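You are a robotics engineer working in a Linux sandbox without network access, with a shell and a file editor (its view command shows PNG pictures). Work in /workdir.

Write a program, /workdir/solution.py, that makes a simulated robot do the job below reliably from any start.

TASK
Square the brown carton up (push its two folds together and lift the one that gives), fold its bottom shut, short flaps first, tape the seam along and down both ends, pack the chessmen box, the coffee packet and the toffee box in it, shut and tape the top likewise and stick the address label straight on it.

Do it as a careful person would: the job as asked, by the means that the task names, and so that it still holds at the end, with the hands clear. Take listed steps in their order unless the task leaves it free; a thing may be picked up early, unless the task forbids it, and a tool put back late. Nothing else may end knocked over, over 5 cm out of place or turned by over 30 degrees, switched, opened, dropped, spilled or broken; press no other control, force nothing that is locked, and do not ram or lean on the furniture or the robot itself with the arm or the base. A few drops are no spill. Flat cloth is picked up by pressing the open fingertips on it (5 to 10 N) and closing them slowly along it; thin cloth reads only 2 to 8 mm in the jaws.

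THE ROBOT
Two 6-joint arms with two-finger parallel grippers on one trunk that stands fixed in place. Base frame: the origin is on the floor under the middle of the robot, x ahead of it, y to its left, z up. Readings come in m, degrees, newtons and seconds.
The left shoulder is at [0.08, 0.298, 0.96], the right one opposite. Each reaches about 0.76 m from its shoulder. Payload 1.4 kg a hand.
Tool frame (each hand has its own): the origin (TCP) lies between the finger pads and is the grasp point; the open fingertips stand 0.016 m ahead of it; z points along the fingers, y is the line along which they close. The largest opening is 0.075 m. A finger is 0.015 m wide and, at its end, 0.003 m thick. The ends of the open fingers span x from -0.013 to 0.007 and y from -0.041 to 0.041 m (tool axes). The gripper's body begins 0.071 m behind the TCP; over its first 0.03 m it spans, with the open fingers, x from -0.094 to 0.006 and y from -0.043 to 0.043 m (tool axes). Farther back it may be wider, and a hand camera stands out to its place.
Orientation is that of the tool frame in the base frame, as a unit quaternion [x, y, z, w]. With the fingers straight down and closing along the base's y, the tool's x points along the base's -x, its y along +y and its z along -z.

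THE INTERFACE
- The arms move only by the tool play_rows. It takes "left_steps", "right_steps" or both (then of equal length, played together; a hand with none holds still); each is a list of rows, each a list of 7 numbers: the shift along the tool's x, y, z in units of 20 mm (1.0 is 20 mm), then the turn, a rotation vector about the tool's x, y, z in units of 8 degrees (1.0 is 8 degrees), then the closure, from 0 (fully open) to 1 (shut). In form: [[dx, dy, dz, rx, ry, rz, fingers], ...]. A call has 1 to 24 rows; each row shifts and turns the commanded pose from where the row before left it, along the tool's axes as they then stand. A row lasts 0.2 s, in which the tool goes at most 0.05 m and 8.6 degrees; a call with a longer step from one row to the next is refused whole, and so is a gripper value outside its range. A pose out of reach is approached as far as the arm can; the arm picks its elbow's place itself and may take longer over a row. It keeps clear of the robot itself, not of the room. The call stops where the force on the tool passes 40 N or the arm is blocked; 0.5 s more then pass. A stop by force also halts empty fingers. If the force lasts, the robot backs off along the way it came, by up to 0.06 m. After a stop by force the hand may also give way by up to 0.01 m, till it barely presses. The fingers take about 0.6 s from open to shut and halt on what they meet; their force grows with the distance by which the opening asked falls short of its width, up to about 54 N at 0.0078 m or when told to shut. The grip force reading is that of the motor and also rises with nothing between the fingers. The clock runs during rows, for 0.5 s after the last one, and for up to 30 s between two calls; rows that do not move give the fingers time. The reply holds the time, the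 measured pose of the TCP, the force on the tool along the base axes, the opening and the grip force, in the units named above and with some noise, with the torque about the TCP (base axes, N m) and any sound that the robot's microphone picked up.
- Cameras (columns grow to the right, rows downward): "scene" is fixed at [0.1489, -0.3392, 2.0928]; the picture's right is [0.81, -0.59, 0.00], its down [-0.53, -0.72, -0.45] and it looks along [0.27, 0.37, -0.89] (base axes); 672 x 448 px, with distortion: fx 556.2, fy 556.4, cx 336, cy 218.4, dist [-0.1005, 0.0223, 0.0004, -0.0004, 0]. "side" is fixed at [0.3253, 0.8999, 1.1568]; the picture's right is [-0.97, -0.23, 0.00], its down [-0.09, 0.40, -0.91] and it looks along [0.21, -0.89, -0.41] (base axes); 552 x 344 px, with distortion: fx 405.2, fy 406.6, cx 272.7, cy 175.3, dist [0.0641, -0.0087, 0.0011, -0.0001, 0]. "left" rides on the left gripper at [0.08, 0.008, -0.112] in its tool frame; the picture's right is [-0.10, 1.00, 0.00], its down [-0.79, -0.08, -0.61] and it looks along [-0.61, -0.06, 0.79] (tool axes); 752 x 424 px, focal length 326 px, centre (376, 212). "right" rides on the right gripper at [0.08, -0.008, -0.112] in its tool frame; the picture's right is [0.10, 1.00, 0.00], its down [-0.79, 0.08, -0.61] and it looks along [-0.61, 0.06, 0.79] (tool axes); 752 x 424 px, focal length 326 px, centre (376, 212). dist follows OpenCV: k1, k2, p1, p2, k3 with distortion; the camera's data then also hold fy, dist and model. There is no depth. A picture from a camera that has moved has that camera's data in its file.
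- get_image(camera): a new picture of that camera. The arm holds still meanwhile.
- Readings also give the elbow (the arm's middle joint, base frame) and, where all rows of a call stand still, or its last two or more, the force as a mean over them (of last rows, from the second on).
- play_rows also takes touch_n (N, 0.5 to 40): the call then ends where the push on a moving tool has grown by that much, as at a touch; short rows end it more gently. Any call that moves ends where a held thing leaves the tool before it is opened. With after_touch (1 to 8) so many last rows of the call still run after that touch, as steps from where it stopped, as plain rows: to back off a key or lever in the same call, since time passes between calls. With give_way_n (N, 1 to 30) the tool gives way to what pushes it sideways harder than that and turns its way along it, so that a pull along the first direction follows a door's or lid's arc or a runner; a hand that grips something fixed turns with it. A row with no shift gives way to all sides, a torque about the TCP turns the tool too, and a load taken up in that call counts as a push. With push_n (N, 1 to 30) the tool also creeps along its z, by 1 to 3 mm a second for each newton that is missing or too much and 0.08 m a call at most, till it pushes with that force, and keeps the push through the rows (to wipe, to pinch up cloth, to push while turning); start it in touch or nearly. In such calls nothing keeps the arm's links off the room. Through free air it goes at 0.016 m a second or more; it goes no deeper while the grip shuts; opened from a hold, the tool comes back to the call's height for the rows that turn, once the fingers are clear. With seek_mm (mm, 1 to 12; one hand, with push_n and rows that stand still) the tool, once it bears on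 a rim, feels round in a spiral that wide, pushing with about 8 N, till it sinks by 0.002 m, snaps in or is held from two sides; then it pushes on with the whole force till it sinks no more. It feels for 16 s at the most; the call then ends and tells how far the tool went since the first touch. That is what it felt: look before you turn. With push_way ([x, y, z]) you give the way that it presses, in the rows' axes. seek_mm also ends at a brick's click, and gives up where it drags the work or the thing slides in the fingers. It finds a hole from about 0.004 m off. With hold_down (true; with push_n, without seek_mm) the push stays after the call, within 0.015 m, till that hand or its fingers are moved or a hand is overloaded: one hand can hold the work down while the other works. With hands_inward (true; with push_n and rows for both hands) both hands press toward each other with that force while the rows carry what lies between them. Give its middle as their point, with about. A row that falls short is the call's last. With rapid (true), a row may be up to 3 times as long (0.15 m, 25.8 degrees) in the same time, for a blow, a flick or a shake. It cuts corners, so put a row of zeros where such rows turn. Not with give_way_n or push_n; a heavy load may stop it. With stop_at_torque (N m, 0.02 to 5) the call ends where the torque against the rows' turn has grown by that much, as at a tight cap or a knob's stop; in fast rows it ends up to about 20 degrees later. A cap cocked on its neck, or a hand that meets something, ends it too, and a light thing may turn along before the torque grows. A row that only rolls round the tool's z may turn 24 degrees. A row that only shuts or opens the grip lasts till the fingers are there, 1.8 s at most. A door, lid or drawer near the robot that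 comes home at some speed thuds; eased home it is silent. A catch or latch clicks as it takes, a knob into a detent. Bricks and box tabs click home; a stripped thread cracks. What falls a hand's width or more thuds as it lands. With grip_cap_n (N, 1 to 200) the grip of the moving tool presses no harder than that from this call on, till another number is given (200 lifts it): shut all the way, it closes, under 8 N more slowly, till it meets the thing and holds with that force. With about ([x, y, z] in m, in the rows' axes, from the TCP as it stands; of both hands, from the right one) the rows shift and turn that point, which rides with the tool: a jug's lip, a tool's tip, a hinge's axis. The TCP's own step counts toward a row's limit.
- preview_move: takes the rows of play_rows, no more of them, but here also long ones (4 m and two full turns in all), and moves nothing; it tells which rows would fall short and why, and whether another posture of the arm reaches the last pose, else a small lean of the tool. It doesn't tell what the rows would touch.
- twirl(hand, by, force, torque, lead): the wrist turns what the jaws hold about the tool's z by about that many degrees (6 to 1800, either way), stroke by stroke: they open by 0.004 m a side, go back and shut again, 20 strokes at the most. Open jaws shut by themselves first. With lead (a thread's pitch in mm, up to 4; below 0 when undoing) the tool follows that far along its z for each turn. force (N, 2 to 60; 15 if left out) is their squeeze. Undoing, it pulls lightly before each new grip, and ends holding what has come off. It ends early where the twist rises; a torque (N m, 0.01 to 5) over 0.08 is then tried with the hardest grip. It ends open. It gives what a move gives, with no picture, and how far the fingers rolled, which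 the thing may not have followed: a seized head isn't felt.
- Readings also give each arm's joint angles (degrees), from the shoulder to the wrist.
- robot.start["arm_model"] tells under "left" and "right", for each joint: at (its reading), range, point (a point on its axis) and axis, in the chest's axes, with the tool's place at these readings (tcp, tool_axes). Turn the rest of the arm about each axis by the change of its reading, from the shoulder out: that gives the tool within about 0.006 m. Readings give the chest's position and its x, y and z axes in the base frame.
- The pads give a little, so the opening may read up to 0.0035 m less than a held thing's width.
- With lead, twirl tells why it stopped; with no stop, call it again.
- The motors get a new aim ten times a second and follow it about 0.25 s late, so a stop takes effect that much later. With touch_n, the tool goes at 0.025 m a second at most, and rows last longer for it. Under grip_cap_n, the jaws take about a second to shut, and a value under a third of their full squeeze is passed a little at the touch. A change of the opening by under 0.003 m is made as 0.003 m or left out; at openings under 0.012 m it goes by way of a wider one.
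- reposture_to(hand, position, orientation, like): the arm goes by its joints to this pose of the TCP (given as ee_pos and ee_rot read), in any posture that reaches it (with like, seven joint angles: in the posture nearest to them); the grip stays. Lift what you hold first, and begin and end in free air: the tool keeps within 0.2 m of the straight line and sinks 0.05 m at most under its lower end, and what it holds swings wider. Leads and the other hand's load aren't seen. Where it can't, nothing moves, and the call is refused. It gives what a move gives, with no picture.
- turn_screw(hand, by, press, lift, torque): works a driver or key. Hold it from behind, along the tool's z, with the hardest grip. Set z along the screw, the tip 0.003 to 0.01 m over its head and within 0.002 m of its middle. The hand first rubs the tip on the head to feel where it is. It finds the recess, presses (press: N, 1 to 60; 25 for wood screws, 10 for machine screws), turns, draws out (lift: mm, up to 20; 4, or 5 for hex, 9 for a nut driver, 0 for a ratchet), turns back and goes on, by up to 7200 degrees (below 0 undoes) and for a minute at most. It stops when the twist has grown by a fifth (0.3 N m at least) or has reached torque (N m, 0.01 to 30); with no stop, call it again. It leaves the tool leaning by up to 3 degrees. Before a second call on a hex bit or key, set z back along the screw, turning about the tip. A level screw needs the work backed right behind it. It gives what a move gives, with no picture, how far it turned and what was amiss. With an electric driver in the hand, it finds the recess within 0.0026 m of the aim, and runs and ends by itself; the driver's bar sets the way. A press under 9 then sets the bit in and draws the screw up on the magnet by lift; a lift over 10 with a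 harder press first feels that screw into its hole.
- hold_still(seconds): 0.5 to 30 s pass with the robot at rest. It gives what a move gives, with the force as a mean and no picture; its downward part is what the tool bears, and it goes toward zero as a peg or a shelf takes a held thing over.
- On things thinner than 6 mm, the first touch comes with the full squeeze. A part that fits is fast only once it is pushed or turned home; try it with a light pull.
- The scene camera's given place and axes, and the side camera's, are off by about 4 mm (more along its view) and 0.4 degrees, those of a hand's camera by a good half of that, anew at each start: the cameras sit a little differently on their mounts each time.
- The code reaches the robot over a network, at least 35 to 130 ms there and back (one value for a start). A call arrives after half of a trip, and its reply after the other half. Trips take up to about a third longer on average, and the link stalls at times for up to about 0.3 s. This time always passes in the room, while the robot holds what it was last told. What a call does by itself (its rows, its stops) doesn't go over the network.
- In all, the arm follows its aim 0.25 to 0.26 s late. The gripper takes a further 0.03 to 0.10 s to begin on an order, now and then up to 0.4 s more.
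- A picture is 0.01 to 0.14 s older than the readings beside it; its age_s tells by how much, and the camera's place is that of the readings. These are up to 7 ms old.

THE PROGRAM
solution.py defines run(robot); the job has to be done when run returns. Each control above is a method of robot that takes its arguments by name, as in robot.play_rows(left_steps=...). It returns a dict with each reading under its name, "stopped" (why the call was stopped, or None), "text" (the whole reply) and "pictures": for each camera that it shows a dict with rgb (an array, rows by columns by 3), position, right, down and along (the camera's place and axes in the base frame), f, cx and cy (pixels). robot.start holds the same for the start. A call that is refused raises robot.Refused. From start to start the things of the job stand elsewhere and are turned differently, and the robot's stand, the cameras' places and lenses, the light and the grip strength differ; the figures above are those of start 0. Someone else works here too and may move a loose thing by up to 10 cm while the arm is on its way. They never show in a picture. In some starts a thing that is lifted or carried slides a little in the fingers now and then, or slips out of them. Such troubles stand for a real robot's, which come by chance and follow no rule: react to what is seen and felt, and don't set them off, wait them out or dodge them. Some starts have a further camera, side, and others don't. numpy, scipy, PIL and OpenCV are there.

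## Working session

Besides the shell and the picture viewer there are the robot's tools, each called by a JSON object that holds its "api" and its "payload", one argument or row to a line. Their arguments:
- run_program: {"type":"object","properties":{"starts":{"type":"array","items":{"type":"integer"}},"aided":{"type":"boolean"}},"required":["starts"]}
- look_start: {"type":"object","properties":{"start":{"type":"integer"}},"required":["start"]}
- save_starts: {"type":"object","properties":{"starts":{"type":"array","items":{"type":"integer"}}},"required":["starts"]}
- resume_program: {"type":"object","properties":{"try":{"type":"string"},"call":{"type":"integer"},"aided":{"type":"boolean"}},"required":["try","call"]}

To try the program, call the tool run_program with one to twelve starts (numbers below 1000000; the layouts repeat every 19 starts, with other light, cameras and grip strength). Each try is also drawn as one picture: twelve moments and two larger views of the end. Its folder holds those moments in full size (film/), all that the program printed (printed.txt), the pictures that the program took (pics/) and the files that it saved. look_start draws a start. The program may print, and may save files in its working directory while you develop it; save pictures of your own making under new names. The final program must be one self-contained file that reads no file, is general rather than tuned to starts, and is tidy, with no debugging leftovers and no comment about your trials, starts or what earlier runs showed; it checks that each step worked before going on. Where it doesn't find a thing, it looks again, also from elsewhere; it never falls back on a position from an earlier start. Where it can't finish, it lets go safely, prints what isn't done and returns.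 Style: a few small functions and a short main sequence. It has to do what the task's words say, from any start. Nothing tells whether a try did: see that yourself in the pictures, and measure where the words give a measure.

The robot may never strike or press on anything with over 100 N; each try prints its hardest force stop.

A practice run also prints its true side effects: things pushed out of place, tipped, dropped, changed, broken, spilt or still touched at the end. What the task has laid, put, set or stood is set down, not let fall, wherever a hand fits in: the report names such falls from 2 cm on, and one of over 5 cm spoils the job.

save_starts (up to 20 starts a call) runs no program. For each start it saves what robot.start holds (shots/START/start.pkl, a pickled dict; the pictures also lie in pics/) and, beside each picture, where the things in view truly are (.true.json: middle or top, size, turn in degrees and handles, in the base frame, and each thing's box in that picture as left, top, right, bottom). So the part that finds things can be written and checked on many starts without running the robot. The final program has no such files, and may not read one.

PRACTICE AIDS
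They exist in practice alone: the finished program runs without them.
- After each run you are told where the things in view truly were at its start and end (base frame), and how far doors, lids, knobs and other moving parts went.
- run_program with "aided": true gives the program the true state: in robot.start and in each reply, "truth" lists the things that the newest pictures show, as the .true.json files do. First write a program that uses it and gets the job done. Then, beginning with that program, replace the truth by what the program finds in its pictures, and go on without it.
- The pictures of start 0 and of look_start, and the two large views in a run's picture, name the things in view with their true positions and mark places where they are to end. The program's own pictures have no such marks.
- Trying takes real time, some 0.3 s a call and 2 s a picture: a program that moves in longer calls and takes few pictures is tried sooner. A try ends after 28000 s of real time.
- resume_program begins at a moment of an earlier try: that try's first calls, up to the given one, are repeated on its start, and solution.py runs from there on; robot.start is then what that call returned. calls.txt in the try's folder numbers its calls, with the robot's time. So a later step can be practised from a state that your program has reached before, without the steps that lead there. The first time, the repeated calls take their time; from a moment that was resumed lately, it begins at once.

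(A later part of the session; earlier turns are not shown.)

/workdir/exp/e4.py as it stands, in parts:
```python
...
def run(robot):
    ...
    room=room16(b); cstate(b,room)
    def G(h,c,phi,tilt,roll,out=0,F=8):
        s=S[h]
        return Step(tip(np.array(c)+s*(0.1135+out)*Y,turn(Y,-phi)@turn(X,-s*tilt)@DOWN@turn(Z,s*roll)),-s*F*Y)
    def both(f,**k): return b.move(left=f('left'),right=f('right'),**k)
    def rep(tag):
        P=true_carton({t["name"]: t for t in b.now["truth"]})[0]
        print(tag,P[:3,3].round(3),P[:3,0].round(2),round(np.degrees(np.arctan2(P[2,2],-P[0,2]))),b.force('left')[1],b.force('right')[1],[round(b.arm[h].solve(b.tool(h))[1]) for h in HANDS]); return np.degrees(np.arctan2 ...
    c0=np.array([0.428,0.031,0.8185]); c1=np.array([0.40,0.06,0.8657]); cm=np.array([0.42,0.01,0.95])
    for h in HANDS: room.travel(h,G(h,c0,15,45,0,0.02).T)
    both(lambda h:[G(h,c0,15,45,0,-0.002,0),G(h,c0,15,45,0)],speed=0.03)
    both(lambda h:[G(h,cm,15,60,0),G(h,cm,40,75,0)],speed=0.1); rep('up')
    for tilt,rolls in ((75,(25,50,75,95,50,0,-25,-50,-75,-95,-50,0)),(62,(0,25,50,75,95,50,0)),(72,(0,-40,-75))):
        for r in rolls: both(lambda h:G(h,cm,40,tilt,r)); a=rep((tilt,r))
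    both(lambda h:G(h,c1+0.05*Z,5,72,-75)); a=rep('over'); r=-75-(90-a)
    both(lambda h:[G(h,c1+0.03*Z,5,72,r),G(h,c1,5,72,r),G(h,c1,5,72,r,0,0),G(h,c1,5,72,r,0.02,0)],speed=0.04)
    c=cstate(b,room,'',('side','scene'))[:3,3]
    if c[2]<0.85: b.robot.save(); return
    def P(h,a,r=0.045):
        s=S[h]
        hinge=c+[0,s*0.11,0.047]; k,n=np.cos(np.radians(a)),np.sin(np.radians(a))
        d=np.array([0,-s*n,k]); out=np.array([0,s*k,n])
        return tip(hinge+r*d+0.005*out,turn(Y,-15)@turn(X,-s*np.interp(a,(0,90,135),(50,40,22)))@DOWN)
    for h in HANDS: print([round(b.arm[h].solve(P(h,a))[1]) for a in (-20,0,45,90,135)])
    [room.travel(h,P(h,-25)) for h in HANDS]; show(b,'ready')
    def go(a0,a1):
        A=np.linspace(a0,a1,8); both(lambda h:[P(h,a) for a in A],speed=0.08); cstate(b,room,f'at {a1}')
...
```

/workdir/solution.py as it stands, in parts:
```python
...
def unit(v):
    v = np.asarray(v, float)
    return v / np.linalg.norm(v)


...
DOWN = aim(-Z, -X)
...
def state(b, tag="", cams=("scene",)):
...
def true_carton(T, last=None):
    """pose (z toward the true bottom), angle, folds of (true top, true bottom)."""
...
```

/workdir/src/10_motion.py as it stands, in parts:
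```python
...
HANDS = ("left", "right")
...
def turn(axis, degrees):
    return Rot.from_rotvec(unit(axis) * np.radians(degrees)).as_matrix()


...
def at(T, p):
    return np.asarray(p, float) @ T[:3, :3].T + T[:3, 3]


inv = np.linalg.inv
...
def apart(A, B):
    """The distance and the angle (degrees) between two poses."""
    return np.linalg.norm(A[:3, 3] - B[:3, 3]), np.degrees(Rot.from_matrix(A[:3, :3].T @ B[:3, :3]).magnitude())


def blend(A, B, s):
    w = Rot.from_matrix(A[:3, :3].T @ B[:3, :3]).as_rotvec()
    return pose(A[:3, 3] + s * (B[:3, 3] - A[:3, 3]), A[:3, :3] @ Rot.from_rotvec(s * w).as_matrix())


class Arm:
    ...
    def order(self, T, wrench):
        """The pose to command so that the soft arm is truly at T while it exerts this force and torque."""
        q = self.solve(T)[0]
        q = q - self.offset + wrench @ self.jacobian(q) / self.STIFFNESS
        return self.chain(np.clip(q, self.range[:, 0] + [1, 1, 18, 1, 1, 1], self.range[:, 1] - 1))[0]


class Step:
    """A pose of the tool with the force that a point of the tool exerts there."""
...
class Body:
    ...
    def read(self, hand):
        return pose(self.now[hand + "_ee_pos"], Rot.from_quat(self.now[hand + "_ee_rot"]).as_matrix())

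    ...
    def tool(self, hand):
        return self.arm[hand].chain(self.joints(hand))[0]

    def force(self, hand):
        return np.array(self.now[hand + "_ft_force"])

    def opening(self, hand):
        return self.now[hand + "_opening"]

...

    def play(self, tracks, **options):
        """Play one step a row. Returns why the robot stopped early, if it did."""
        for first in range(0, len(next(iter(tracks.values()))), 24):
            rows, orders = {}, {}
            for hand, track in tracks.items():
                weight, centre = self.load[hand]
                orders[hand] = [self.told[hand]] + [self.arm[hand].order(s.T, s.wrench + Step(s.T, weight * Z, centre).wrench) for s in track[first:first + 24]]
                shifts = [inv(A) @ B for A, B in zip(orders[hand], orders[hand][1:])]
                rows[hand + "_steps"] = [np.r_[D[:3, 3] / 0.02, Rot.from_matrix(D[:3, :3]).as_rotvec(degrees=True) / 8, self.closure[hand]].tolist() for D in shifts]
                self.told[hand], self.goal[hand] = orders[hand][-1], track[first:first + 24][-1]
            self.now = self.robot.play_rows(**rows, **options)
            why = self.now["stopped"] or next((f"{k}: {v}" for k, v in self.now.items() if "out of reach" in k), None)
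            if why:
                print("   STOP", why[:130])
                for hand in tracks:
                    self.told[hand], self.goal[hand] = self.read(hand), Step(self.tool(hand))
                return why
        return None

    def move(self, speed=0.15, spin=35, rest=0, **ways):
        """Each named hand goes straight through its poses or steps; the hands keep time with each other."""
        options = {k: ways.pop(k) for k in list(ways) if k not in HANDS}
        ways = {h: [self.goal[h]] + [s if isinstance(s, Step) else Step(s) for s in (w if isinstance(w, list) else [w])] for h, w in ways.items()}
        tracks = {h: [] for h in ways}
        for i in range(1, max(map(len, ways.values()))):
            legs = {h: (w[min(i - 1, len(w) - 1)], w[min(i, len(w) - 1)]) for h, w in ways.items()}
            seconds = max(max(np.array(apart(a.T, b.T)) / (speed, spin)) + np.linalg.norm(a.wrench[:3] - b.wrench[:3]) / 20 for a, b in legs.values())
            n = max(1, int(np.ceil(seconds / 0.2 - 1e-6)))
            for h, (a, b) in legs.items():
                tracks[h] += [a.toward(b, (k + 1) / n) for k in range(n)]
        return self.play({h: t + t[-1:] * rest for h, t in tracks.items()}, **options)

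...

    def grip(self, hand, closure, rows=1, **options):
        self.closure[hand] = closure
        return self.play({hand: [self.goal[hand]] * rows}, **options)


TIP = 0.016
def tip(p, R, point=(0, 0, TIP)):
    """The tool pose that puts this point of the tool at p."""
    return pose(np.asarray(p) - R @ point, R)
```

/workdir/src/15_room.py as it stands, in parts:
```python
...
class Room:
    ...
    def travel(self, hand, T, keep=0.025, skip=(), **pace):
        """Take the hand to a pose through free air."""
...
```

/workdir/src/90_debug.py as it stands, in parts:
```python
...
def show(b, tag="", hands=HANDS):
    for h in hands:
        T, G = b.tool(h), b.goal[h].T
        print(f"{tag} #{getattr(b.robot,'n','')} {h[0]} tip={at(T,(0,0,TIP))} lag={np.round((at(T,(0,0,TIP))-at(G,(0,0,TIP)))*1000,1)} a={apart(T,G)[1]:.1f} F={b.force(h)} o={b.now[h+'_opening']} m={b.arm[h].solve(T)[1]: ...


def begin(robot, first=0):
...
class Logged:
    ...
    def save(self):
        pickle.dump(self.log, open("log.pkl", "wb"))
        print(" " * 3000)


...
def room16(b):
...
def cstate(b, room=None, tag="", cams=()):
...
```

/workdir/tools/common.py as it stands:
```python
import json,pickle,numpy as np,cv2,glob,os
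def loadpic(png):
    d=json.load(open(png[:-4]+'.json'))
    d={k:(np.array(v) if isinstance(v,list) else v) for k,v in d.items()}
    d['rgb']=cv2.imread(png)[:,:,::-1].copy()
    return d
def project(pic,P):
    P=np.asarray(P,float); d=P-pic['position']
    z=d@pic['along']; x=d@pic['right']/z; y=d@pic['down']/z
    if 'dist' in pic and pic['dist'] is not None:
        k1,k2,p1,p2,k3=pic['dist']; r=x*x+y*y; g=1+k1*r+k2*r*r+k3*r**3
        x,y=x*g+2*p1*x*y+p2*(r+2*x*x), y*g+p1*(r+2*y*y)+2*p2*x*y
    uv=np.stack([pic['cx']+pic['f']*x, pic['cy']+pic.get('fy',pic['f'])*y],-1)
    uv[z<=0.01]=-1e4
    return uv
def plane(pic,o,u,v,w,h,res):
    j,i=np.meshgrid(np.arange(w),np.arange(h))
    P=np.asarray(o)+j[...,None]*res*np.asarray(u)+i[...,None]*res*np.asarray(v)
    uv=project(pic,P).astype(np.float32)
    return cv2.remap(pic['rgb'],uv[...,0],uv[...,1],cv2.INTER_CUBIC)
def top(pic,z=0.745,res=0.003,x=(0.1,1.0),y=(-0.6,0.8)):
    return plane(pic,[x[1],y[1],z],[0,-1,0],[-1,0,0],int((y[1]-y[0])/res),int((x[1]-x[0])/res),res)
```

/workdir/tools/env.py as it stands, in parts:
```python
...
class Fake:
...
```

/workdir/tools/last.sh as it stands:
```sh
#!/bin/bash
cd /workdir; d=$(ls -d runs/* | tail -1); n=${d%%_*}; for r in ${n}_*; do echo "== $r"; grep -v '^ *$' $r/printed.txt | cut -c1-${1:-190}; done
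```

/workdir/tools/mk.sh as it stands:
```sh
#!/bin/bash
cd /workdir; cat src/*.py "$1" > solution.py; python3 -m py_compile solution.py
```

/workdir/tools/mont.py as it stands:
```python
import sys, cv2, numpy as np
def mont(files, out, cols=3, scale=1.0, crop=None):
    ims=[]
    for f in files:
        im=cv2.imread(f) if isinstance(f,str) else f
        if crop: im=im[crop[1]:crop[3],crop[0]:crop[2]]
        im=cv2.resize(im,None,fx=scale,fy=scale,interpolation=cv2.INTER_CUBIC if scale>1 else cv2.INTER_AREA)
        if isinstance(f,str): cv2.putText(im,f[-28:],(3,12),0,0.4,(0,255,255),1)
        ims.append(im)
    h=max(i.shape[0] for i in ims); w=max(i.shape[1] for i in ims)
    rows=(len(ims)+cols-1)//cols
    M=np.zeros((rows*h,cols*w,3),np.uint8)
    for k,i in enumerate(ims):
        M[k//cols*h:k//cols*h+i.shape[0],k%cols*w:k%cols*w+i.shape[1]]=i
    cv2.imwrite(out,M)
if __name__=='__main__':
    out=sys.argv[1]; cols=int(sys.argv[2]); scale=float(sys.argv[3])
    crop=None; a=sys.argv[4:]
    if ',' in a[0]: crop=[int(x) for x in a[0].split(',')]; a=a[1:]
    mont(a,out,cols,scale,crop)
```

```bash
/workdir/tools/last.sh
```

```text
== runs/018_start16
 #28 c=[0.428 0.032 0.819] yaw=-90 z=[-1.  0.  0.] a=90 top=[0. 0. 0. 1.] bot=[ 0. -0.  0. -0.]
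up [0.42  0.023 0.819] [ 0.03 -1.   -0.  ] 0 -1.4 0.3 [15, 17]
(75, 25) [0.42  0.023 0.819] [ 0.03 -1.   -0.  ] 0 0.2 -0.5 [14, 17]
(75, 50) [0.42  0.023 0.819] [ 0.03 -1.   -0.  ] 0 2.4 0.0 [15, 17]
(75, 75) [0.42  0.023 0.819] [ 0.03 -1.   -0.  ] 0 0.6 1.3 [15, 17]
(75, 95) [0.42  0.023 0.819] [ 0.03 -1.   -0.  ] 0 0.5 0.1 [15, 17]
(75, 50) [0.42  0.023 0.819] [ 0.03 -1.   -0.  ] 0 -1.9 0.1 [14, 17]
(75, 0) [0.42  0.023 0.819] [ 0.03 -1.   -0.  ] 0 -1.4 0.4 [15, 17]
(75, -25) [0.42  0.023 0.819] [ 0.03 -1.   -0.  ] 0 1.1 0.0 [15, 17]
(75, -50) [0.42  0.023 0.819] [ 0.03 -1.   -0.  ] 0 -2.7 -0.6 [15, 17]
(75, -75) [0.42  0.023 0.819] [ 0.03 -1.   -0.  ] 0 -2.6 0.7 [15, 17]
(75, -95) [0.42  0.023 0.819] [ 0.03 -1.   -0.  ] 0 -1.3 -0.6 [15, 16]
(75, -50) [0.42  0.023 0.819] [ 0.03 -1.   -0.  ] 0 -1.9 -0.2 [15, 17]
(75, 0) [0.42  0.023 0.819] [ 0.03 -1.   -0.  ] 0 0.6 0.5 [15, 17]
(62, 0) [0.42  0.023 0.819] [ 0.03 -1.   -0.  ] 0 0.0 -0.9 [28, 30]
(62, 25) [0.42  0.023 0.819] [ 0.03 -1.   -0.  ] 0 0.3 -0.6 [28, 31]
(62, 50) [0.42  0.023 0.819] [ 0.03 -1.   -0.  ] 0 0.1 -0.4 [29, 32]
(62, 75) [0.42  0.023 0.819] [ 0.03 -1.   -0.  ] 0 -0.7 -0.1 [30, 33]
(62, 95) [0.42  0.023 0.819] [ 0.03 -1.   -0.  ] 0 -0.2 0.0 [30, 33]
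(62, 50) [0.42  0.023 0.819] [ 0.03 -1.   -0.  ] 0 0.8 0.6 [29, 32]
(62, 0) [0.42  0.023 0.819] [ 0.03 -1.   -0.  ] 0 -1.1 1.0 [28, 30]
(72, 0) [0.42  0.023 0.819] [ 0.03 -1.   -0.  ] 0 -1.7 0.4 [18, 20]
(72, -40) [0.42  0.023 0.819] [ 0.03 -1.   -0.  ] 0 0.1 0.4 [18, 20]
(72, -75) [0.42  0.023 0.819] [ 0.03 -1.   -0.  ] 0 1.0 -0.2 [18, 20]
over [0.42  0.023 0.819] [ 0.02 -1.   -0.  ] 0 -2.3 -0.2 [20, 13]
Traceback (most recent call last):
  File "solution.py", line 573, in run
    both(lambda h:[G(h,c1+0.03*Z,5,72,r),G(h,c1,5,72,r),G(h,c1,5,72,r,0,0),G(h,c1,5,72,r,0.02,0)],speed=0.04)
    ~~~~^^^^^^^^^^^^^^^^^^^^^^^^^^^^^^^^^^^^^^^^^^^^^^^^^^^^^^^^^^^^^^^^^^^^^^^^^^^^^^^^^^^^^^^^^^^^^^^^^^^^^
  File "solution.py", line 562, in both
    def both(f,**k): return b.move(left=f('left'),right=f('right'),**k)
                            ~~~~~~^^^^^^^^^^^^^^^^^^^^^^^^^^^^^^^^^^^^^
  File "solution.py", line 183, in move
    return self.play({h: t + t[-1:] * rest for h, t in tracks.items()}, **options)
           ~~~~~~~~~^^^^^^^^^^^^^^^^^^^^^^^^^^^^^^^^^^^^^^^^^^^^^^^^^^^^^^^^^^^^^^
  File "solution.py", line 163, in play
    self.now = self.robot.play_rows(**rows, **options)
               ~~~~~~~~~~~~~~~~~~~~^^^^^^^^^^^^^^^^^^^
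  File "solution.py", line 511, in call
    r = getattr(self.robot, name)(**k)
Refused: row 11 steps farther than a row can; nothing moved
```

```bash
cd /workdir; cat > tools/lg.py <<'E'
exec(open('/workdir/tools/env.py').read())
d=sorted(glob.glob(f'/workdir/runs/{sys.argv[1]}*'))[0]
b=begin(Fake(16))
for r in pickle.load(open(d+'/log.pkl','rb')):
    if r['name']=='get_image' or not int(sys.argv[2])<=r['n']<=int(sys.argv[3]): continue
    b.now=r; b.robot.n=r['n']
    print(r['n'],r['time'],*[f"{at(b.tool(h),(0,0,TIP))} {b.force(h)}" for h in HANDS]); cstate(b)
E
python3 tools/lg.py 018 30 33; ls runs/018_start16/film
```

```text
00_46s.png
01_56s.png
02_62s.png
03_68s.png
04_73s.png
05_79s.png
06_79s.png
07_86s.png
08_91s.png
09_97s.png
10_103s.png
11_103s.pngTraceback (most recent call last):
  File "/workdir/tools/lg.py", line 4, in <module>
    for r in pickle.load(open(d+'/log.pkl','rb')):
                         ~~~~^^^^^^^^^^^^^^^^^^^
FileNotFoundError: [Errno 2] No such file or directory: '/workdir/runs/018_start16/log.pkl'
```

```bash
cd /workdir; cat >> src/90_debug.py <<'E'


def run(robot):
    import traceback
    b = begin(robot, globals().get("FIRST", 0))
    if "left_opening" in robot.start:
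        b.closure = {h: 1 if b.opening(h) < 0.003 or b.now[h + "_gripper_force"] > 8 else 1 - b.opening(h) / 0.075 for h in HANDS}
    try:
        test(b, room16(b))
    except Exception:
        print("".join(l[:150] + "\n" for l in traceback.format_exc().split("\n") if "~~" not in l and "^^" not in l))
    b.robot.save()


S = dict(left=1, right=-1)
E
python3 - <<'E'
s=open('/workdir/exp/e4.py').read()
a=s.index("    def G(")
s="FIRST=28\ndef test(b,room):\n    cstate(b,room)\n"+s[a:]
s=s.replace("b.robot.save(); return","return").replace("    b.robot.save()\n","")
s=s.replace("out=0,F=8","out=-0.003,F=9")
s=s.replace("    both(lambda h:[G(h,cm,15,60,0),G(h,cm,40,75,0)],speed=0.1); rep('up')\n","""    for k in ((15,45),(15,55),(15,65),(25,70),(40,75)):
        both(lambda h:G(h,cm,*k,0),speed=0.08); rep(k); assert b.force('left')[1]>2.5
""")
open('/workdir/exp/e4.py','w').write(s)
s=open('/workdir/src/10_motion.py').read()
a=s.index("    def play("); z=s.index("    def move(")
s=s[:a]+'''    def play(self, tracks, **options):
        """Play the steps, one a row where they are short enough. Returns why the robot stopped early, if it did."""
        lines = [{h: self.told[h] for h in tracks}]
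        for steps in zip(*tracks.values()):
            last = lines[-1]
            orders = {h: self.arm[h].order(s.T, s.wrench + Step(s.T, self.load[h][0] * Z, self.load[h][1]).wrench) for h, s in zip(tracks, steps)}
            n = 1 + int(max(max(np.array(apart(last[h], orders[h])) / (0.048, 8.4)) for h in tracks))
            lines += [{h: blend(last[h], orders[h], (k + 1) / n) for h in tracks} for k in range(n)]
        for first in range(0, len(lines) - 1, 24):
            part, rows = lines[first:first + 25], {}
            for h in tracks:
                shifts = [inv(a[h]) @ b[h] for a, b in zip(part, part[1:])]
                rows[h + "_steps"] = [np.r_[D[:3, 3] / 0.02, Rot.from_matrix(D[:3, :3]).as_rotvec(degrees=True) / 8, self.closure[h]].tolist() for D in shifts]
            self.now = self.robot.play_rows(**rows, **options)
            why = self.now["stopped"] or next((f"{k}: {v}" for k, v in self.now.items() if "out of reach" in k), None)
            for h, track in tracks.items():
                self.told[h], self.goal[h] = (self.read(h), Step(self.tool(h))) if why else (part[-1][h], track[-1])
            if why:
                print("   STOP", why[:130])
                return why
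        return None

'''+s[z:]
open('/workdir/src/10_motion.py','w').write(s)
E
tools/mk.sh exp/e4.py
```

```text
(no output)
```

{"api": "resume_program", "payload": {
  "try": "012_start16",
  "call": 28,
  "aided": true
}}

```text
start 16: the program ran to its end; ended at 65 s after 4 calls; force stops 0; side effects: none; picture: runs/019_start16/film.png
truly, at the start (base frame, m): brown carton middle [0.425, 0.19, 0.742], turned -90.0 degrees; chessmen box middle [0.528, -0.234, 0.761], turned 90.0 degrees; brown carton inside top [0.38, 0.19, 0.818], turned -90.0 degrees; coffee packet middle [0.655, -0.317, 0.76], turned -19.0 degrees; toffee box middle [0.601, 0.009, 0.757], turned 64.0 degrees; address label middle [0.355, -0.255, 0.815], turned -90.0 degrees; brown carton front bottom flap middle [0.336, 0.19, 0.742], turned to 0.0 degrees (shut 90.0, open 0.0); brown carton back bottom flap middle [0.336, 0.04, 0.751], turned to 0.0 degrees (shut 90.0, open 0.0); brown carton left bottom flap middle [0.34, 0.225, 0.748], turned to 0.0 degrees (shut 90.0, open 0.0); brown carton right bottom flap middle [0.34, 0.005, 0.744], turned to -0.0 degrees (shut 90.0, open 0.0); brown carton back wall middle [0.425, 0.04, 0.751], turned to 178.0 degrees (shut 90.0, open 0.0); brown carton left wall middle [0.425, 0.225, 0.748], turned to 2.0 degrees (shut 90.0, open 0.0); brown carton right wall middle [0.425, 0.005, 0.744], turned to 2.0 degrees (shut 90.0, open 0.0); brown carton front top flap middle [0.514, 0.19, 0.742], turned to 0.0 degrees (shut 90.0, open 0.0); brown carton back top flap middle [0.514, 0.04, 0.751], turned to 0.0 degrees (shut 90.0, open 0.0); brown carton left top flap middle [0.51, 0.225, 0.748], turned to 0.0 degrees (shut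 90.0, open 0.0)
truly, at the end (base frame, m): brown carton middle [0.417, -0.006, 0.742], turned -92.0 degrees; chessmen box middle [0.528, -0.234, 0.761], turned 90.0 degrees; brown carton inside top [0.373, -0.005, 0.819], turned -92.0 degrees; coffee packet middle [0.655, -0.317, 0.76], turned -19.0 degrees; toffee box middle [0.601, 0.009, 0.757], turned 64.0 degrees; address label middle [0.355, -0.255, 0.815], turned -90.0 degrees; brown carton back wall middle [0.417, -0.005, 0.895], turned to 89.6 degrees (shut 90.0, open 0.0); brown carton back bottom flap middle [0.329, -0.002, 0.895], turned to 0.1 degrees (shut 90.0, open 0.0); brown carton back top flap middle [0.506, -0.007, 0.895], turned to 0.1 degrees (shut 90.0, open 0.0); brown carton left wall middle [0.42, 0.107, 0.819], turned to 90.4 degrees (shut 90.0, open 0.0); brown carton right wall middle [0.414, -0.117, 0.819], turned to 90.4 degrees (shut 90.0, open 0.0); brown carton left bottom flap middle [0.335, 0.109, 0.819], turned to -0.0 degrees (shut 90.0, open 0.0); brown carton left top flap middle [0.505, 0.104, 0.819], turned to 1.0 degrees (shut 90.0, open 0.0); brown carton right bottom flap middle [0.329, -0.115, 0.819], turned to 0.0 degrees (shut 90.0, open 0.0); brown carton right top flap middle [0.499, -0.119, 0.819], turned to 0.0 degrees (shut 90.0, open 0.0); label feeder middle [0.381, -0.255, 0.777], turned -90.0 degrees
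truly, parts that move: brown carton front bottom flap turns from 90 (shut) to 0 (open) degrees: 0 at the start, 0 to 0 on the way, 0 at the end; brown carton back bottom flap turns from 90 (shut) to 0 (open) degrees: 0 at the start, 0 to 0.1 on the way, 0.1 at the end; brown carton left bottom flap turns from 90 (shut) to 0 (open) degrees: 0 at the start, 0 to 0 on the way, -0 at the end; brown carton right bottom flap turns from 90 (shut) to 0 (open) degrees: -0 at the start, -0 to -0 on the way, 0 at the end; brown carton back wall turns from 90 (shut) to 0 (open) degrees: 178 at the start, 87 to 178 on the way, 89.6 at the end; brown carton left wall turns from 90 (shut) to 0 (open) degrees: 2 at the start, 2 to 93 on the way, 90.4 at the end; brown carton right wall turns from 90 (shut) to 0 (open) degrees: 2 at the start, 2 to 93 on the way, 90.4 at the end; brown carton front top flap turns from 90 (shut) to 0 (open) degrees: 0 at the start, 0 to 0 on the way, 0 at the end
```

```bash
/workdir/tools/last.sh
```

```text
== runs/019_start16
 #28 c=[0.428 0.032 0.819] yaw=-90 z=[-1.  0.  0.] a=90 top=[0. 0. 0. 1.] bot=[ 0. -0.  0. -0.]
(15, 45) [ 0.417 -0.005  0.819] [-0.03 -1.    0.  ] 0 0.9 0.2 [44, 45]
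Traceback (most recent call last):
  File "solution.py", line 564, in run
    test(b, room16(b))
  File "solution.py", line 586, in test
    both(lambda h:G(h,cm,*k,0),speed=0.08); rep(k); assert b.force('left')[1]>2.5
AssertionError
```

```bash
cd /workdir; python3 tools/lg.py 019 29 33; tail -5 runs/019_start16/calls.txt | cut -c1-250; python3 tools/mont.py v/a.png 3 0.7 $(ls runs/019_start16/film/* | tail -4 | head -3)
```

```text
29 58.2 [0.4274 0.166  0.8195] [ 3.6  0.1 -0.4] [ 0.4214 -0.1036  0.9481] [ 0.2  0.2 -1.1]
 #29 c=[0.428 0.032 0.819] yaw=-90 z=[-1.  0.  0.] a=90 top=[0. 0. 0. 1.] bot=[ 0. -0.  0. -0.]
30 60.4 [0.4272 0.166  0.8192] [ 2.3 -0.1  0. ] [ 0.4271 -0.1017  0.8201] [ 1.2 -0.8  1. ]
 #30 c=[0.428 0.032 0.819] yaw=-90 z=[-1.  0.  0.] a=90 top=[0. 0. 0. 1.] bot=[ 0. -0.  0. -0.]
31 62.6 [0.4278 0.1454 0.8168] [ 0.2 13.9  3.9] [ 0.4272 -0.0798  0.82  ] [  2.4 -15.3   2.1]
 #31 c=[0.429 0.036 0.818] yaw=-90 z=[-1. -0.  0.] a=93 top=[0. 0. 0. 1.] bot=[ 0. -0.  0. -0.]
32 65.0 [0.4167 0.1068 0.9608] [-2.8  0.9 -2.6] [ 0.4176 -0.0838  0.9624] [-0.7  0.2 -2.5]
 #32 c=[ 0.417 -0.005  0.819] yaw=-92 z=[-1.    0.03  0.  ] a=90 top=[0. 0. 0. 1.] bot=[ 0.  0.  0. -0.]
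28 56.4 s hold_still
29 58.2 s play_rows
30 60.4 s play_rows
31 62.6 s play_rows
32 65.0 s play_rows
```

```bash
cd /workdir; python3 - <<'E'
s=open('/workdir/exp/e4.py').read()
s=s.replace("out=-0.003,F=9","out=-0.001,F=8")
s=s.replace("    for k in ((15,45)","""    for u in np.linspace(0.1,1,10):
        both(lambda h:G(h,c0+u*(cm-c0),15,45,0),speed=0.08); show(b); cstate(b); assert b.force('left')[1]>2.5
    for k in ((15,45)""")
open('/workdir/exp/e4.py','w').write(s)
E
tools/mk.sh exp/e4.py
```

```text
(no output)
```

{"api": "resume_program", "payload": {
  "try": "012_start16",
  "call": 28,
  "aided": true
}}

```text
start 16: the program ran to its end; ended at 72 s after 15 calls; force stops 0; side effects: none; picture: runs/020_start16/film.png
truly, at the start (base frame, m): brown carton middle [0.425, 0.19, 0.742], turned -90.0 degrees; chessmen box middle [0.528, -0.234, 0.761], turned 90.0 degrees; brown carton inside top [0.38, 0.19, 0.818], turned -90.0 degrees; coffee packet middle [0.655, -0.317, 0.76], turned -19.0 degrees; toffee box middle [0.601, 0.009, 0.757], turned 64.0 degrees; address label middle [0.355, -0.255, 0.815], turned -90.0 degrees; brown carton front bottom flap middle [0.336, 0.19, 0.742], turned to 0.0 degrees (shut 90.0, open 0.0); brown carton back bottom flap middle [0.336, 0.04, 0.751], turned to 0.0 degrees (shut 90.0, open 0.0); brown carton left bottom flap middle [0.34, 0.225, 0.748], turned to 0.0 degrees (shut 90.0, open 0.0); brown carton right bottom flap middle [0.34, 0.005, 0.744], turned to -0.0 degrees (shut 90.0, open 0.0); brown carton back wall middle [0.425, 0.04, 0.751], turned to 178.0 degrees (shut 90.0, open 0.0); brown carton left wall middle [0.425, 0.225, 0.748], turned to 2.0 degrees (shut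 90.0, open 0.0); brown carton right wall middle [0.425, 0.005, 0.744], turned to 2.0 degrees (shut 90.0, open 0.0); brown carton front top flap middle [0.514, 0.19, 0.742], turned to 0.0 degrees (shut 90.0, open 0.0); brown carton back top flap middle [0.514, 0.04, 0.751], turned to 0.0 degrees (shut 90.0, open 0.0); brown carton left top flap middle [0.51, 0.225, 0.748], turned to 0.0 degrees (shut 90.0, open 0.0)
truly, at the end (base frame, m): brown carton middle [0.409, 0.03, 0.742], turned -93.0 degrees; chessmen box middle [0.528, -0.234, 0.761], turned 90.0 degrees; coffee packet middle [0.655, -0.317, 0.76], turned -19.0 degrees; toffee box middle [0.601, 0.009, 0.757], turned 64.0 degrees; address label middle [0.355, -0.255, 0.815], turned -90.0 degrees; brown carton back wall middle [0.409, 0.022, 0.895], turned to 93.2 degrees (shut 90.0, open 0.0); brown carton left wall middle [0.415, 0.138, 0.819], turned to 86.8 degrees (shut 90.0, open 0.0); brown carton back bottom flap middle [0.32, 0.027, 0.895], turned to 0.2 degrees (shut 90.0, open 0.0); brown carton right wall middle [0.403, -0.085, 0.818], turned to 86.8 degrees (shut 90.0, open 0.0); brown carton back top flap middle [0.498, 0.018, 0.895], turned to 0.4 degrees (shut 90.0, open 0.0); brown carton right top flap middle [0.488, -0.09, 0.818], turned to -0.0 degrees (shut 90.0, open 0.0); brown carton left bottom flap middle [0.33, 0.143, 0.819], turned to 0.0 degrees (shut 90.0, open 0.0); brown carton left top flap middle [0.5, 0.133, 0.819], turned to 1.0 degrees (shut 90.0, open 0.0); brown carton right bottom flap middle [0.318, -0.081, 0.818], turned to -0.0 degrees (shut 90.0, open 0.0); label feeder middle [0.381, -0.255, 0.777], turned -90.0 degrees; brown carton front bottom flap middle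 [0.321, 0.035, 0.742], turned to 0.9 degrees (shut 90.0, open 0.0)
truly, parts that move: brown carton front bottom flap turns from 90 (shut) to 0 (open) degrees: 0 at the start, 0 to 0.9 on the way, 0.9 at the end; brown carton back bottom flap turns from 90 (shut) to 0 (open) degrees: 0 at the start, 0 to 0.2 on the way, 0.2 at the end; brown carton left bottom flap turns from 90 (shut) to 0 (open) degrees: 0 at the start, 0 to 0 on the way, 0 at the end; brown carton right bottom flap turns from 90 (shut) to 0 (open) degrees: -0 at the start, -0 to -0 on the way, -0 at the end; brown carton back wall turns from 90 (shut) to 0 (open) degrees: 178 at the start, 79.5 to 178 on the way, 93.2 at the end; brown carton left wall turns from 90 (shut) to 0 (open) degrees: 2 at the start, 2 to 100.5 on the way, 86.8 at the end; brown carton right wall turns from 90 (shut) to 0 (open) degrees: 2 at the start, 2 to 100.5 on the way, 86.8 at the end; brown carton front top flap turns from 90 (shut) to 0 (open) degrees: 0 at the start, 0 to 0 on the way, 0 at the end
```

```bash
/workdir/tools/last.sh
```

```text
== runs/020_start16
 #28 c=[0.428 0.032 0.819] yaw=-90 z=[-1.  0.  0.] a=90 top=[0. 0. 0. 1.] bot=[ 0. -0.  0. -0.]
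 #32 l tip=[0.4285 0.1443 0.8281] lag=[ 1.3  2.9 -3.5] a=1.5 F=[ 0.4  9.5 -3. ] o=0.0 m=49
 #32 r tip=[ 0.4248 -0.0821  0.8309] lag=[-2.4  1.5 -0.8] a=0.7 F=[ 4.5 -8.2 -2.3] o=0.0108 m=51
 #32 c=[0.427 0.033 0.829] yaw=-91 z=[-1.    0.01  0.  ] a=99 top=[0. 0. 0. 1.] bot=[ 0. -0.  0. -0.]
 #33 l tip=[0.4279 0.142  0.8417] lag=[ 1.5  2.7 -3.1] a=1.4 F=[ 1.5  9.8 -2.7] o=0.0 m=49
 #33 r tip=[ 0.4232 -0.0845  0.8433] lag=[-3.2  1.2 -1.5] a=0.8 F=[ 1.8 -8.7 -3.1] o=0.0108 m=51
 #33 c=[0.426 0.031 0.842] yaw=-91 z=[-1.    0.02  0.  ] a=100 top=[0. 0. 0. 1.] bot=[ 0. -0.  0. -0.]
 #34 l tip=[0.4271 0.1396 0.8548] lag=[ 1.5  2.4 -3.2] a=1.3 F=[ 2.1  9.1 -3.5] o=0.0 m=49
 #34 r tip=[ 0.4231 -0.087   0.856 ] lag=[-2.5  0.8 -2. ] a=0.8 F=[ 3.4 -7.4 -2.6] o=0.0108 m=51
 #34 c=[0.425 0.028 0.855] yaw=-91 z=[-1.    0.01  0.  ] a=100 top=[0. 0. 0. 1.] bot=[ 0. -0.  0. -0.]
 #35 l tip=[0.427  0.1368 0.8686] lag=[ 2.2  1.7 -2.5] a=1.2 F=[ 1.4  9.8 -3. ] o=0.0 m=49
 #35 r tip=[ 0.4219 -0.0897  0.8689] lag=[-2.9  0.2 -2.2] a=0.8 F=[ 1.3 -7.2 -2.2] o=0.0108 m=51
 #35 c=[0.424 0.026 0.868] yaw=-91 z=[-1.    0.02  0.  ] a=100 top=[0. 0. 0. 1.] bot=[ 0. -0.  0. -0.]
 #36 l tip=[0.4254 0.1353 0.8821] lag=[ 1.4  2.3 -2.1] a=1.3 F=[ 1.7  8.4 -3.3] o=0.0 m=49
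 #36 r tip=[ 0.4216 -0.0919  0.8822] lag=[-2.4  0.1 -2.1] a=0.7 F=[-0.6 -9.3 -2.7] o=0.0108 m=51
 #36 c=[0.423 0.024 0.881] yaw=-91 z=[-1.    0.01  0.  ] a=100 top=[0. 0. 0. 1.] bot=[ 0. -0.  0. -0.]
 #37 l tip=[0.4246 0.1334 0.8951] lag=[ 1.4  2.5 -2.3] a=1.2 F=[ 1.7  7.7 -2.4] o=0.0 m=49
 #37 r tip=[ 0.4215 -0.0938  0.895 ] lag=[-1.7  0.3 -2.4] a=0.6 F=[-0.6 -7.9 -2. ] o=0.0108 m=51
 #37 c=[0.423 0.022 0.894] yaw=-91 z=[-1.    0.01  0.  ] a=100 top=[0. 0. 0. 1.] bot=[ 0. -0.  0. -0.]
 #38 l tip=[0.4244 0.1311 0.9076] lag=[ 2.   2.3 -3. ] a=1.1 F=[ 0.1  9.1 -2.5] o=0.0 m=49
 #38 r tip=[ 0.4209 -0.0961  0.9079] lag=[-1.5  0.1 -2.7] a=0.7 F=[-0.6 -8.4 -3.4] o=0.0108 m=51
 #38 c=[0.422 0.019 0.907] yaw=-91 z=[-1.    0.01 -0.  ] a=100 top=[0. 0. 0. 1.] bot=[ 0. -0.  0. -0.]
 #39 l tip=[0.4233 0.1289 0.9203] lag=[ 1.7  2.2 -3.4] a=1.3 F=[-3.   8.8 -3.2] o=0.0 m=50
 #39 r tip=[ 0.4203 -0.0981  0.9207] lag=[-1.3  0.2 -3. ] a=0.8 F=[-0.6 -9.8 -3.6] o=0.0108 m=51
 #39 c=[0.421 0.017 0.92 ] yaw=-91 z=[-1.    0.01  0.  ] a=100 top=[0. 0. 0. 1.] bot=[ 0. -0.  0. -0.]
 #40 l tip=[0.4226 0.1269 0.9333] lag=[ 1.8  2.3 -3.6] a=1.3 F=[ 1.9  9.  -3.2] o=0.0 m=49
 #40 r tip=[ 0.4199 -0.1005  0.9336] lag=[-0.9 -0.1 -3.3] a=0.9 F=[ 2.  -9.3 -1.4] o=0.0108 m=51
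 #40 c=[0.42  0.015 0.933] yaw=-91 z=[-1.    0.01 -0.  ] a=100 top=[0. 0. 0. 1.] bot=[ 0. -0.  0. -0.]
 #41 l tip=[0.4217 0.125  0.9475] lag=[ 1.7  2.5 -2.5] a=1.3 F=[ 0.6  8.8 -3.5] o=0.0 m=46
 #41 r tip=[ 0.4194 -0.1028  0.9461] lag=[-0.6 -0.3 -3.9] a=0.8 F=[-0.8 -7.3 -4. ] o=0.0108 m=50
 #41 c=[0.419 0.013 0.946] yaw=-91 z=[-1.    0.01 -0.  ] a=100 top=[0. 0. 0. 1.] bot=[ 0. -0.  0. -0.]
(15, 45) [0.42  0.013 0.947] [-0.01 -1.   -0.02] 0 10.2 -8.7 [46, 50]
(15, 55) [0.409 0.026 0.818] [-0.05 -1.   -0.  ] 0 0.8 0.3 [35, 35]
Traceback (most recent call last):
  File "solution.py", line 564, in run
    test(b, room16(b))
  File "solution.py", line 588, in test
    both(lambda h:G(h,cm,*k,0),speed=0.08); rep(k); assert b.force('left')[1]>2.5
AssertionError
```

```bash
cd /workdir; python3 - <<'E'
s=open('/workdir/exp/e4.py').read()
s=s.replace("FIRST=28\ndef test(b,room):\n    cstate(b,room)\n","FIRST=43\ndef test(b,room):\n    P0=cstate(b,room); b.closure.update(left=1,right=1)\n")
s=s.replace("out=-0.001,F=8):","out=-0.001,F=8,yaw=0):").replace("return Step(tip(np.array(c)+s*(0.1135+out)*Y,turn(Y,-phi)","W=turn(Z,yaw); return Step(tip(np.array(c)+s*(0.1135+out)*W@Y,W@turn(Y,-phi)").replace("-s*F*Y)","-s*F*W@Y)")
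s=s.replace("c0=np.array([0.428,0.031,0.8185])","c0=P0[:3,3]").replace("0,0.02).T","0,0.02,yaw=-3).T").replace("-0.002,0),G(h,c0,15,45,0)]","-0.001,0,-3),G(h,c0,15,45,0,yaw=-3)]")
a=s.index("    for u in np.linspace(0.1"); z=s.index("    for k in ((15,45)")
s=s[:a]+s[z:]
s=s.replace("    for h in HANDS: room.travel(h,G(h,c0","    for h in HANDS: b.settle(h)\n    for h in HANDS: room.travel(h,G(h,c0")
open('/workdir/exp/e4.py','w').write(s)
s=open('/workdir/src/10_motion.py').read()
s=s.replace("    def grip(",'''    def settle(self, hand):
        """In free air: make the commanded pose a known one again."""
        T = self.read(hand)
        self.now = self.robot.reposture_to(hand=hand, position=T[:3, 3].tolist(), orientation=Rot.from_matrix(T[:3, :3]).as_quat().tolist(), like=self.now[hand + "_joint angles"])
        self.told[hand], self.goal[hand] = T, Step(self.tool(hand))

    def grip(''')
open('/workdir/src/10_motion.py','w').write(s)
E
tools/mk.sh exp/e4.py
```

```text
(no output)
```

{"api": "resume_program", "payload": {
  "try": "020_start16",
  "call": 43,
  "aided": true
}}

```text
start 16: the program ran to its end; ended at 85 s after 8 calls; force stops 0; side effects: none; picture: runs/021_start16/film.png
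truly, at the start (base frame, m): brown carton middle [0.425, 0.19, 0.742], turned -90.0 degrees; chessmen box middle [0.528, -0.234, 0.761], turned 90.0 degrees; brown carton inside top [0.38, 0.19, 0.818], turned -90.0 degrees; coffee packet middle [0.655, -0.317, 0.76], turned -19.0 degrees; toffee box middle [0.601, 0.009, 0.757], turned 64.0 degrees; address label middle [0.355, -0.255, 0.815], turned -90.0 degrees; brown carton front bottom flap middle [0.336, 0.19, 0.742], turned to 0.0 degrees (shut 90.0, open 0.0); brown carton back bottom flap middle [0.336, 0.04, 0.751], turned to 0.0 degrees (shut 90.0, open 0.0); brown carton left bottom flap middle [0.34, 0.225, 0.748], turned to 0.0 degrees (shut 90.0, open 0.0); brown carton right bottom flap middle [0.34, 0.005, 0.744], turned to -0.0 degrees (shut 90.0, open 0.0); brown carton back wall middle [0.425, 0.04, 0.751], turned to 178.0 degrees (shut 90.0, open 0.0); brown carton left wall middle [0.425, 0.225, 0.748], turned to 2.0 degrees (shut 90.0, open 0.0); brown carton right wall middle [0.425, 0.005, 0.744], turned to 2.0 degrees (shut 90.0, open 0.0); brown carton front top flap middle [0.514, 0.19, 0.742], turned to 0.0 degrees (shut 90.0, open 0.0); brown carton back top flap middle [0.514, 0.04, 0.751], turned to 0.0 degrees (shut 90.0, open 0.0); brown carton left top flap middle [0.51, 0.225, 0.748], turned to 0.0 degrees (shut 90.0, open 0.0)
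truly, at the end (base frame, m): brown carton middle [0.42, -0.009, 0.742], turned -90.0 degrees; chessmen box middle [0.528, -0.234, 0.761], turned 90.0 degrees; brown carton inside top [0.375, -0.009, 0.819], turned -90.0 degrees; coffee packet middle [0.655, -0.317, 0.76], turned -19.0 degrees; toffee box middle [0.601, 0.009, 0.757], turned 64.0 degrees; address label middle [0.355, -0.255, 0.815], turned -90.0 degrees; brown carton back wall middle [0.42, -0.045, 0.891], turned to 104.0 degrees (shut 90.0, open 0.0); brown carton back bottom flap middle [0.331, -0.046, 0.891], turned to 0.5 degrees (shut 90.0, open 0.0); brown carton back top flap middle [0.509, -0.045, 0.891], turned to 0.7 degrees (shut 90.0, open 0.0); brown carton left wall middle [0.419, 0.085, 0.817], turned to 76.0 degrees (shut 90.0, open 0.0); brown carton right wall middle [0.421, -0.139, 0.816], turned to 76.0 degrees (shut 90.0, open 0.0); brown carton left bottom flap middle [0.334, 0.084, 0.817], turned to 0.0 degrees (shut 90.0, open 0.0); brown carton right bottom flap middle [0.336, -0.14, 0.816], turned to 0.0 degrees (shut 90.0, open 0.0); brown carton right top flap middle [0.505, -0.138, 0.816], turned to 0.0 degrees (shut 90.0, open 0.0); brown carton left top flap middle [0.504, 0.085, 0.817], turned to 1.0 degrees (shut 90.0, open 0.0); label feeder middle [0.381, -0.255, 0.777], turned -90.0 degrees
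truly, parts that move: brown carton front bottom flap turns from 90 (shut) to 0 (open) degrees: 0 at the start, 0 to 0.9 on the way, 0.9 at the end; brown carton back bottom flap turns from 90 (shut) to 0 (open) degrees: 0 at the start, 0 to 0.5 on the way, 0.5 at the end; brown carton left bottom flap turns from 90 (shut) to 0 (open) degrees: 0 at the start, 0 to 0 on the way, 0 at the end; brown carton right bottom flap turns from 90 (shut) to 0 (open) degrees: -0 at the start, -0 to -0 on the way, 0 at the end; brown carton back wall turns from 90 (shut) to 0 (open) degrees: 178 at the start, 79.5 to 178 on the way, 104 at the end; brown carton left wall turns from 90 (shut) to 0 (open) degrees: 2 at the start, 2 to 100.5 on the way, 76 at the end; brown carton right wall turns from 90 (shut) to 0 (open) degrees: 2 at the start, 2 to 100.5 on the way, 76 at the end; brown carton front top flap turns from 90 (shut) to 0 (open) degrees: 0 at the start, 0 to 0.1 on the way, 0.1 at the end
```

```bash
/workdir/tools/last.sh
```

```text
== runs/021_start16
 #43 c=[0.409 0.026 0.818] yaw=-93 z=[-1.    0.05  0.  ] a=87 top=[ 0. -0.  0.  1.] bot=[ 1. -0.  0.  0.]
(15, 45) [0.419 0.01  0.946] [ 0.01 -1.   -0.01] 0 8.0 -7.2 [46, 51]
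(15, 55) [0.419 0.011 0.948] [ 0. -1.  0.] 0 8.2 -8.1 [39, 40]
(15, 65) [ 0.42  -0.027  0.817] [ 0.01 -1.   -0.  ] 0 -0.3 -0.4 [25, 26]
Traceback (most recent call last):
  File "solution.py", line 570, in run
    test(b, room16(b))
  File "solution.py", line 593, in test
    both(lambda h:G(h,cm,*k,0),speed=0.08); rep(k); assert b.force('left')[1]>2.5
AssertionError
```

```bash
cd /workdir; cat > exp/sq.py <<'E'
def square16(b,room):
    gap=0.0114
    b.closure.update(left=1,right=1-gap/0.075)
    RR=turn(X,30)@DOWN; RL=turn(X,-30)@DOWN
    eL=(0,-0.003,TIP); eR=(0,0.003+gap/2,TIP)
    room.travel('left',tip((0.425,0.308,0.76),RL)); room.travel('right',tip((0.425,-0.085,0.76),RR))
    L=lambda y,F=0,d=0,z=0.74: Step(tip((0.425,y,z),RL,eL),(0,-F,-d)); R=lambda y,F=0,d=0,dz=0: Step(tip((0.425,y,0.745+dz),RR,eR),(0,F,-d))
    b.move(left=L(0.304,0,3),right=R(-0.078),speed=0.03)
    b.move(right=R(-0.064),speed=0.03)
    for F,d,dz in ((7,2,0),(8,0,0.015),(11,0,0.015),(14,0,0.015),(18,0,0.015),(22,0,0.015)):
        b.move(left=L(0.302,F,3),right=R(-0.067,F,d,dz),speed=0.03); T=state(b,F,())
        if T['brown carton left wall']['now']>4: break
    else:
        show(b); assert 0
    def both(t,F):
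        c,s=np.cos(np.radians(t)),np.sin(np.radians(t))
        C=np.array([0.425,-0.068,0.7435+0.15*s+0.006]); A=np.array([0.425,-0.068+0.22+0.15*c,0.7445+0.006]); d=unit(C-A)
        return Step(tip(A,RL,eL),F*d),Step(tip(C,RR,eR),-F*d)
    w=[both(t,F if t<10 else 9 if t<20 else 5 if t<40 else 3) for t in (8,12,16,20,30,40,50,60,70,80,90,100)]
    b.move(left=[x[0] for x in w],right=[x[1] for x in w],speed=0.08)
    def one(t,F):
        c,s=np.cos(np.radians(t)),np.sin(np.radians(t))
        return Step(tip((0.425,-0.094-0.15*c,0.7435+0.15*s),RR,eR),F)
    b.move(right=one(105,(0,2,-8)),speed=0.06); cstate(b,room)
    b.move(left=[tip((0.425,0.17,0.78),RL),tip((0.38,0.3,0.88),RL)])
    b.move(right=[one(t,(0,0,-7)) for t in range(110,136,5)],speed=0.08); cstate(b,room)
    b.move(right=[one(t,(0,0,-2)) for t in range(135,84,-5)]+[tip((0.425,-0.12,0.93),RR)],speed=0.08)
    return cstate(b,room)

def G(h,c,phi,tilt,roll,out=-0.001,F=8,yaw=0):
    s=S[h]; W=turn(Z,yaw)
    return Step(tip(np.array(c)+s*(0.1135+out)*W@Y,W@turn(Y,-phi)@turn(X,-s*tilt)@DOWN@turn(Z,s*roll)),-s*F*W@Y)
E
cat > exp/e5.py <<'E'
def test(b,room):
    square16(b,room)
    b.closure.update(left=1,right=1)
    def both(f,**k): return b.move(left=f('left'),right=f('right'),**k)
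    def rep(tag):
        P,a,_=true_carton({t["name"]: t for t in b.now["truth"]})
        print(b.robot.n,tag,P[:3,3].round(3),round(a),round(np.degrees(np.arctan2(P[2,2],-P[0,2]))),b.force('left')[1],b.force('right')[1]); assert P[2,3]>0.88; return np.degrees(np.arctan2(P[2,2],-P[0,2]))
    c1=np.array([0.40,0.06,0.8657]); cm=np.array([0.42,0.01,0.95])
    P0=cstate(b,room); c0=P0[:3,3]; yaw=np.degrees(np.arctan2(P0[1,0],P0[0,0]))+90
    for h in HANDS: room.travel(h,G(h,c0,15,40,0,0.015,yaw=yaw).T)
    both(lambda h:[G(h,c0,15,40,0,-0.001,0,yaw),G(h,c0,15,40,0,yaw=yaw)],speed=0.03)
    for k in ((15,45),(15,55),(15,65),(25,70),(40,75)):
        both(lambda h:G(h,cm,*k,0),speed=0.06,spin=6); rep(k)
    for tilt,rolls in ((75,(50,95,50,0,-50,-95,0)),(72,(0,-75))):
        for r in rolls: both(lambda h:G(h,cm,40,tilt,r),spin=20); a=rep((tilt,r))
    both(lambda h:G(h,c1+0.05*Z,5,72,-75),spin=15,speed=0.06); a=rep('over'); r=-75-(90-a)
    both(lambda h:[G(h,c1+0.03*Z,5,72,r),G(h,c1,5,72,r),G(h,c1,5,72,r,0,0),G(h,c1,5,72,r,0.02,0)],speed=0.04,spin=15)
    cstate(b,room,'',('side','scene'))
E
cat > tools/mk.sh <<'E'
#!/bin/bash
cd /workdir; cat src/*.py "$@" > solution.py; python3 -m py_compile solution.py
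E
tools/mk.sh exp/sq.py exp/e5.py
```

```text
(no output)
```

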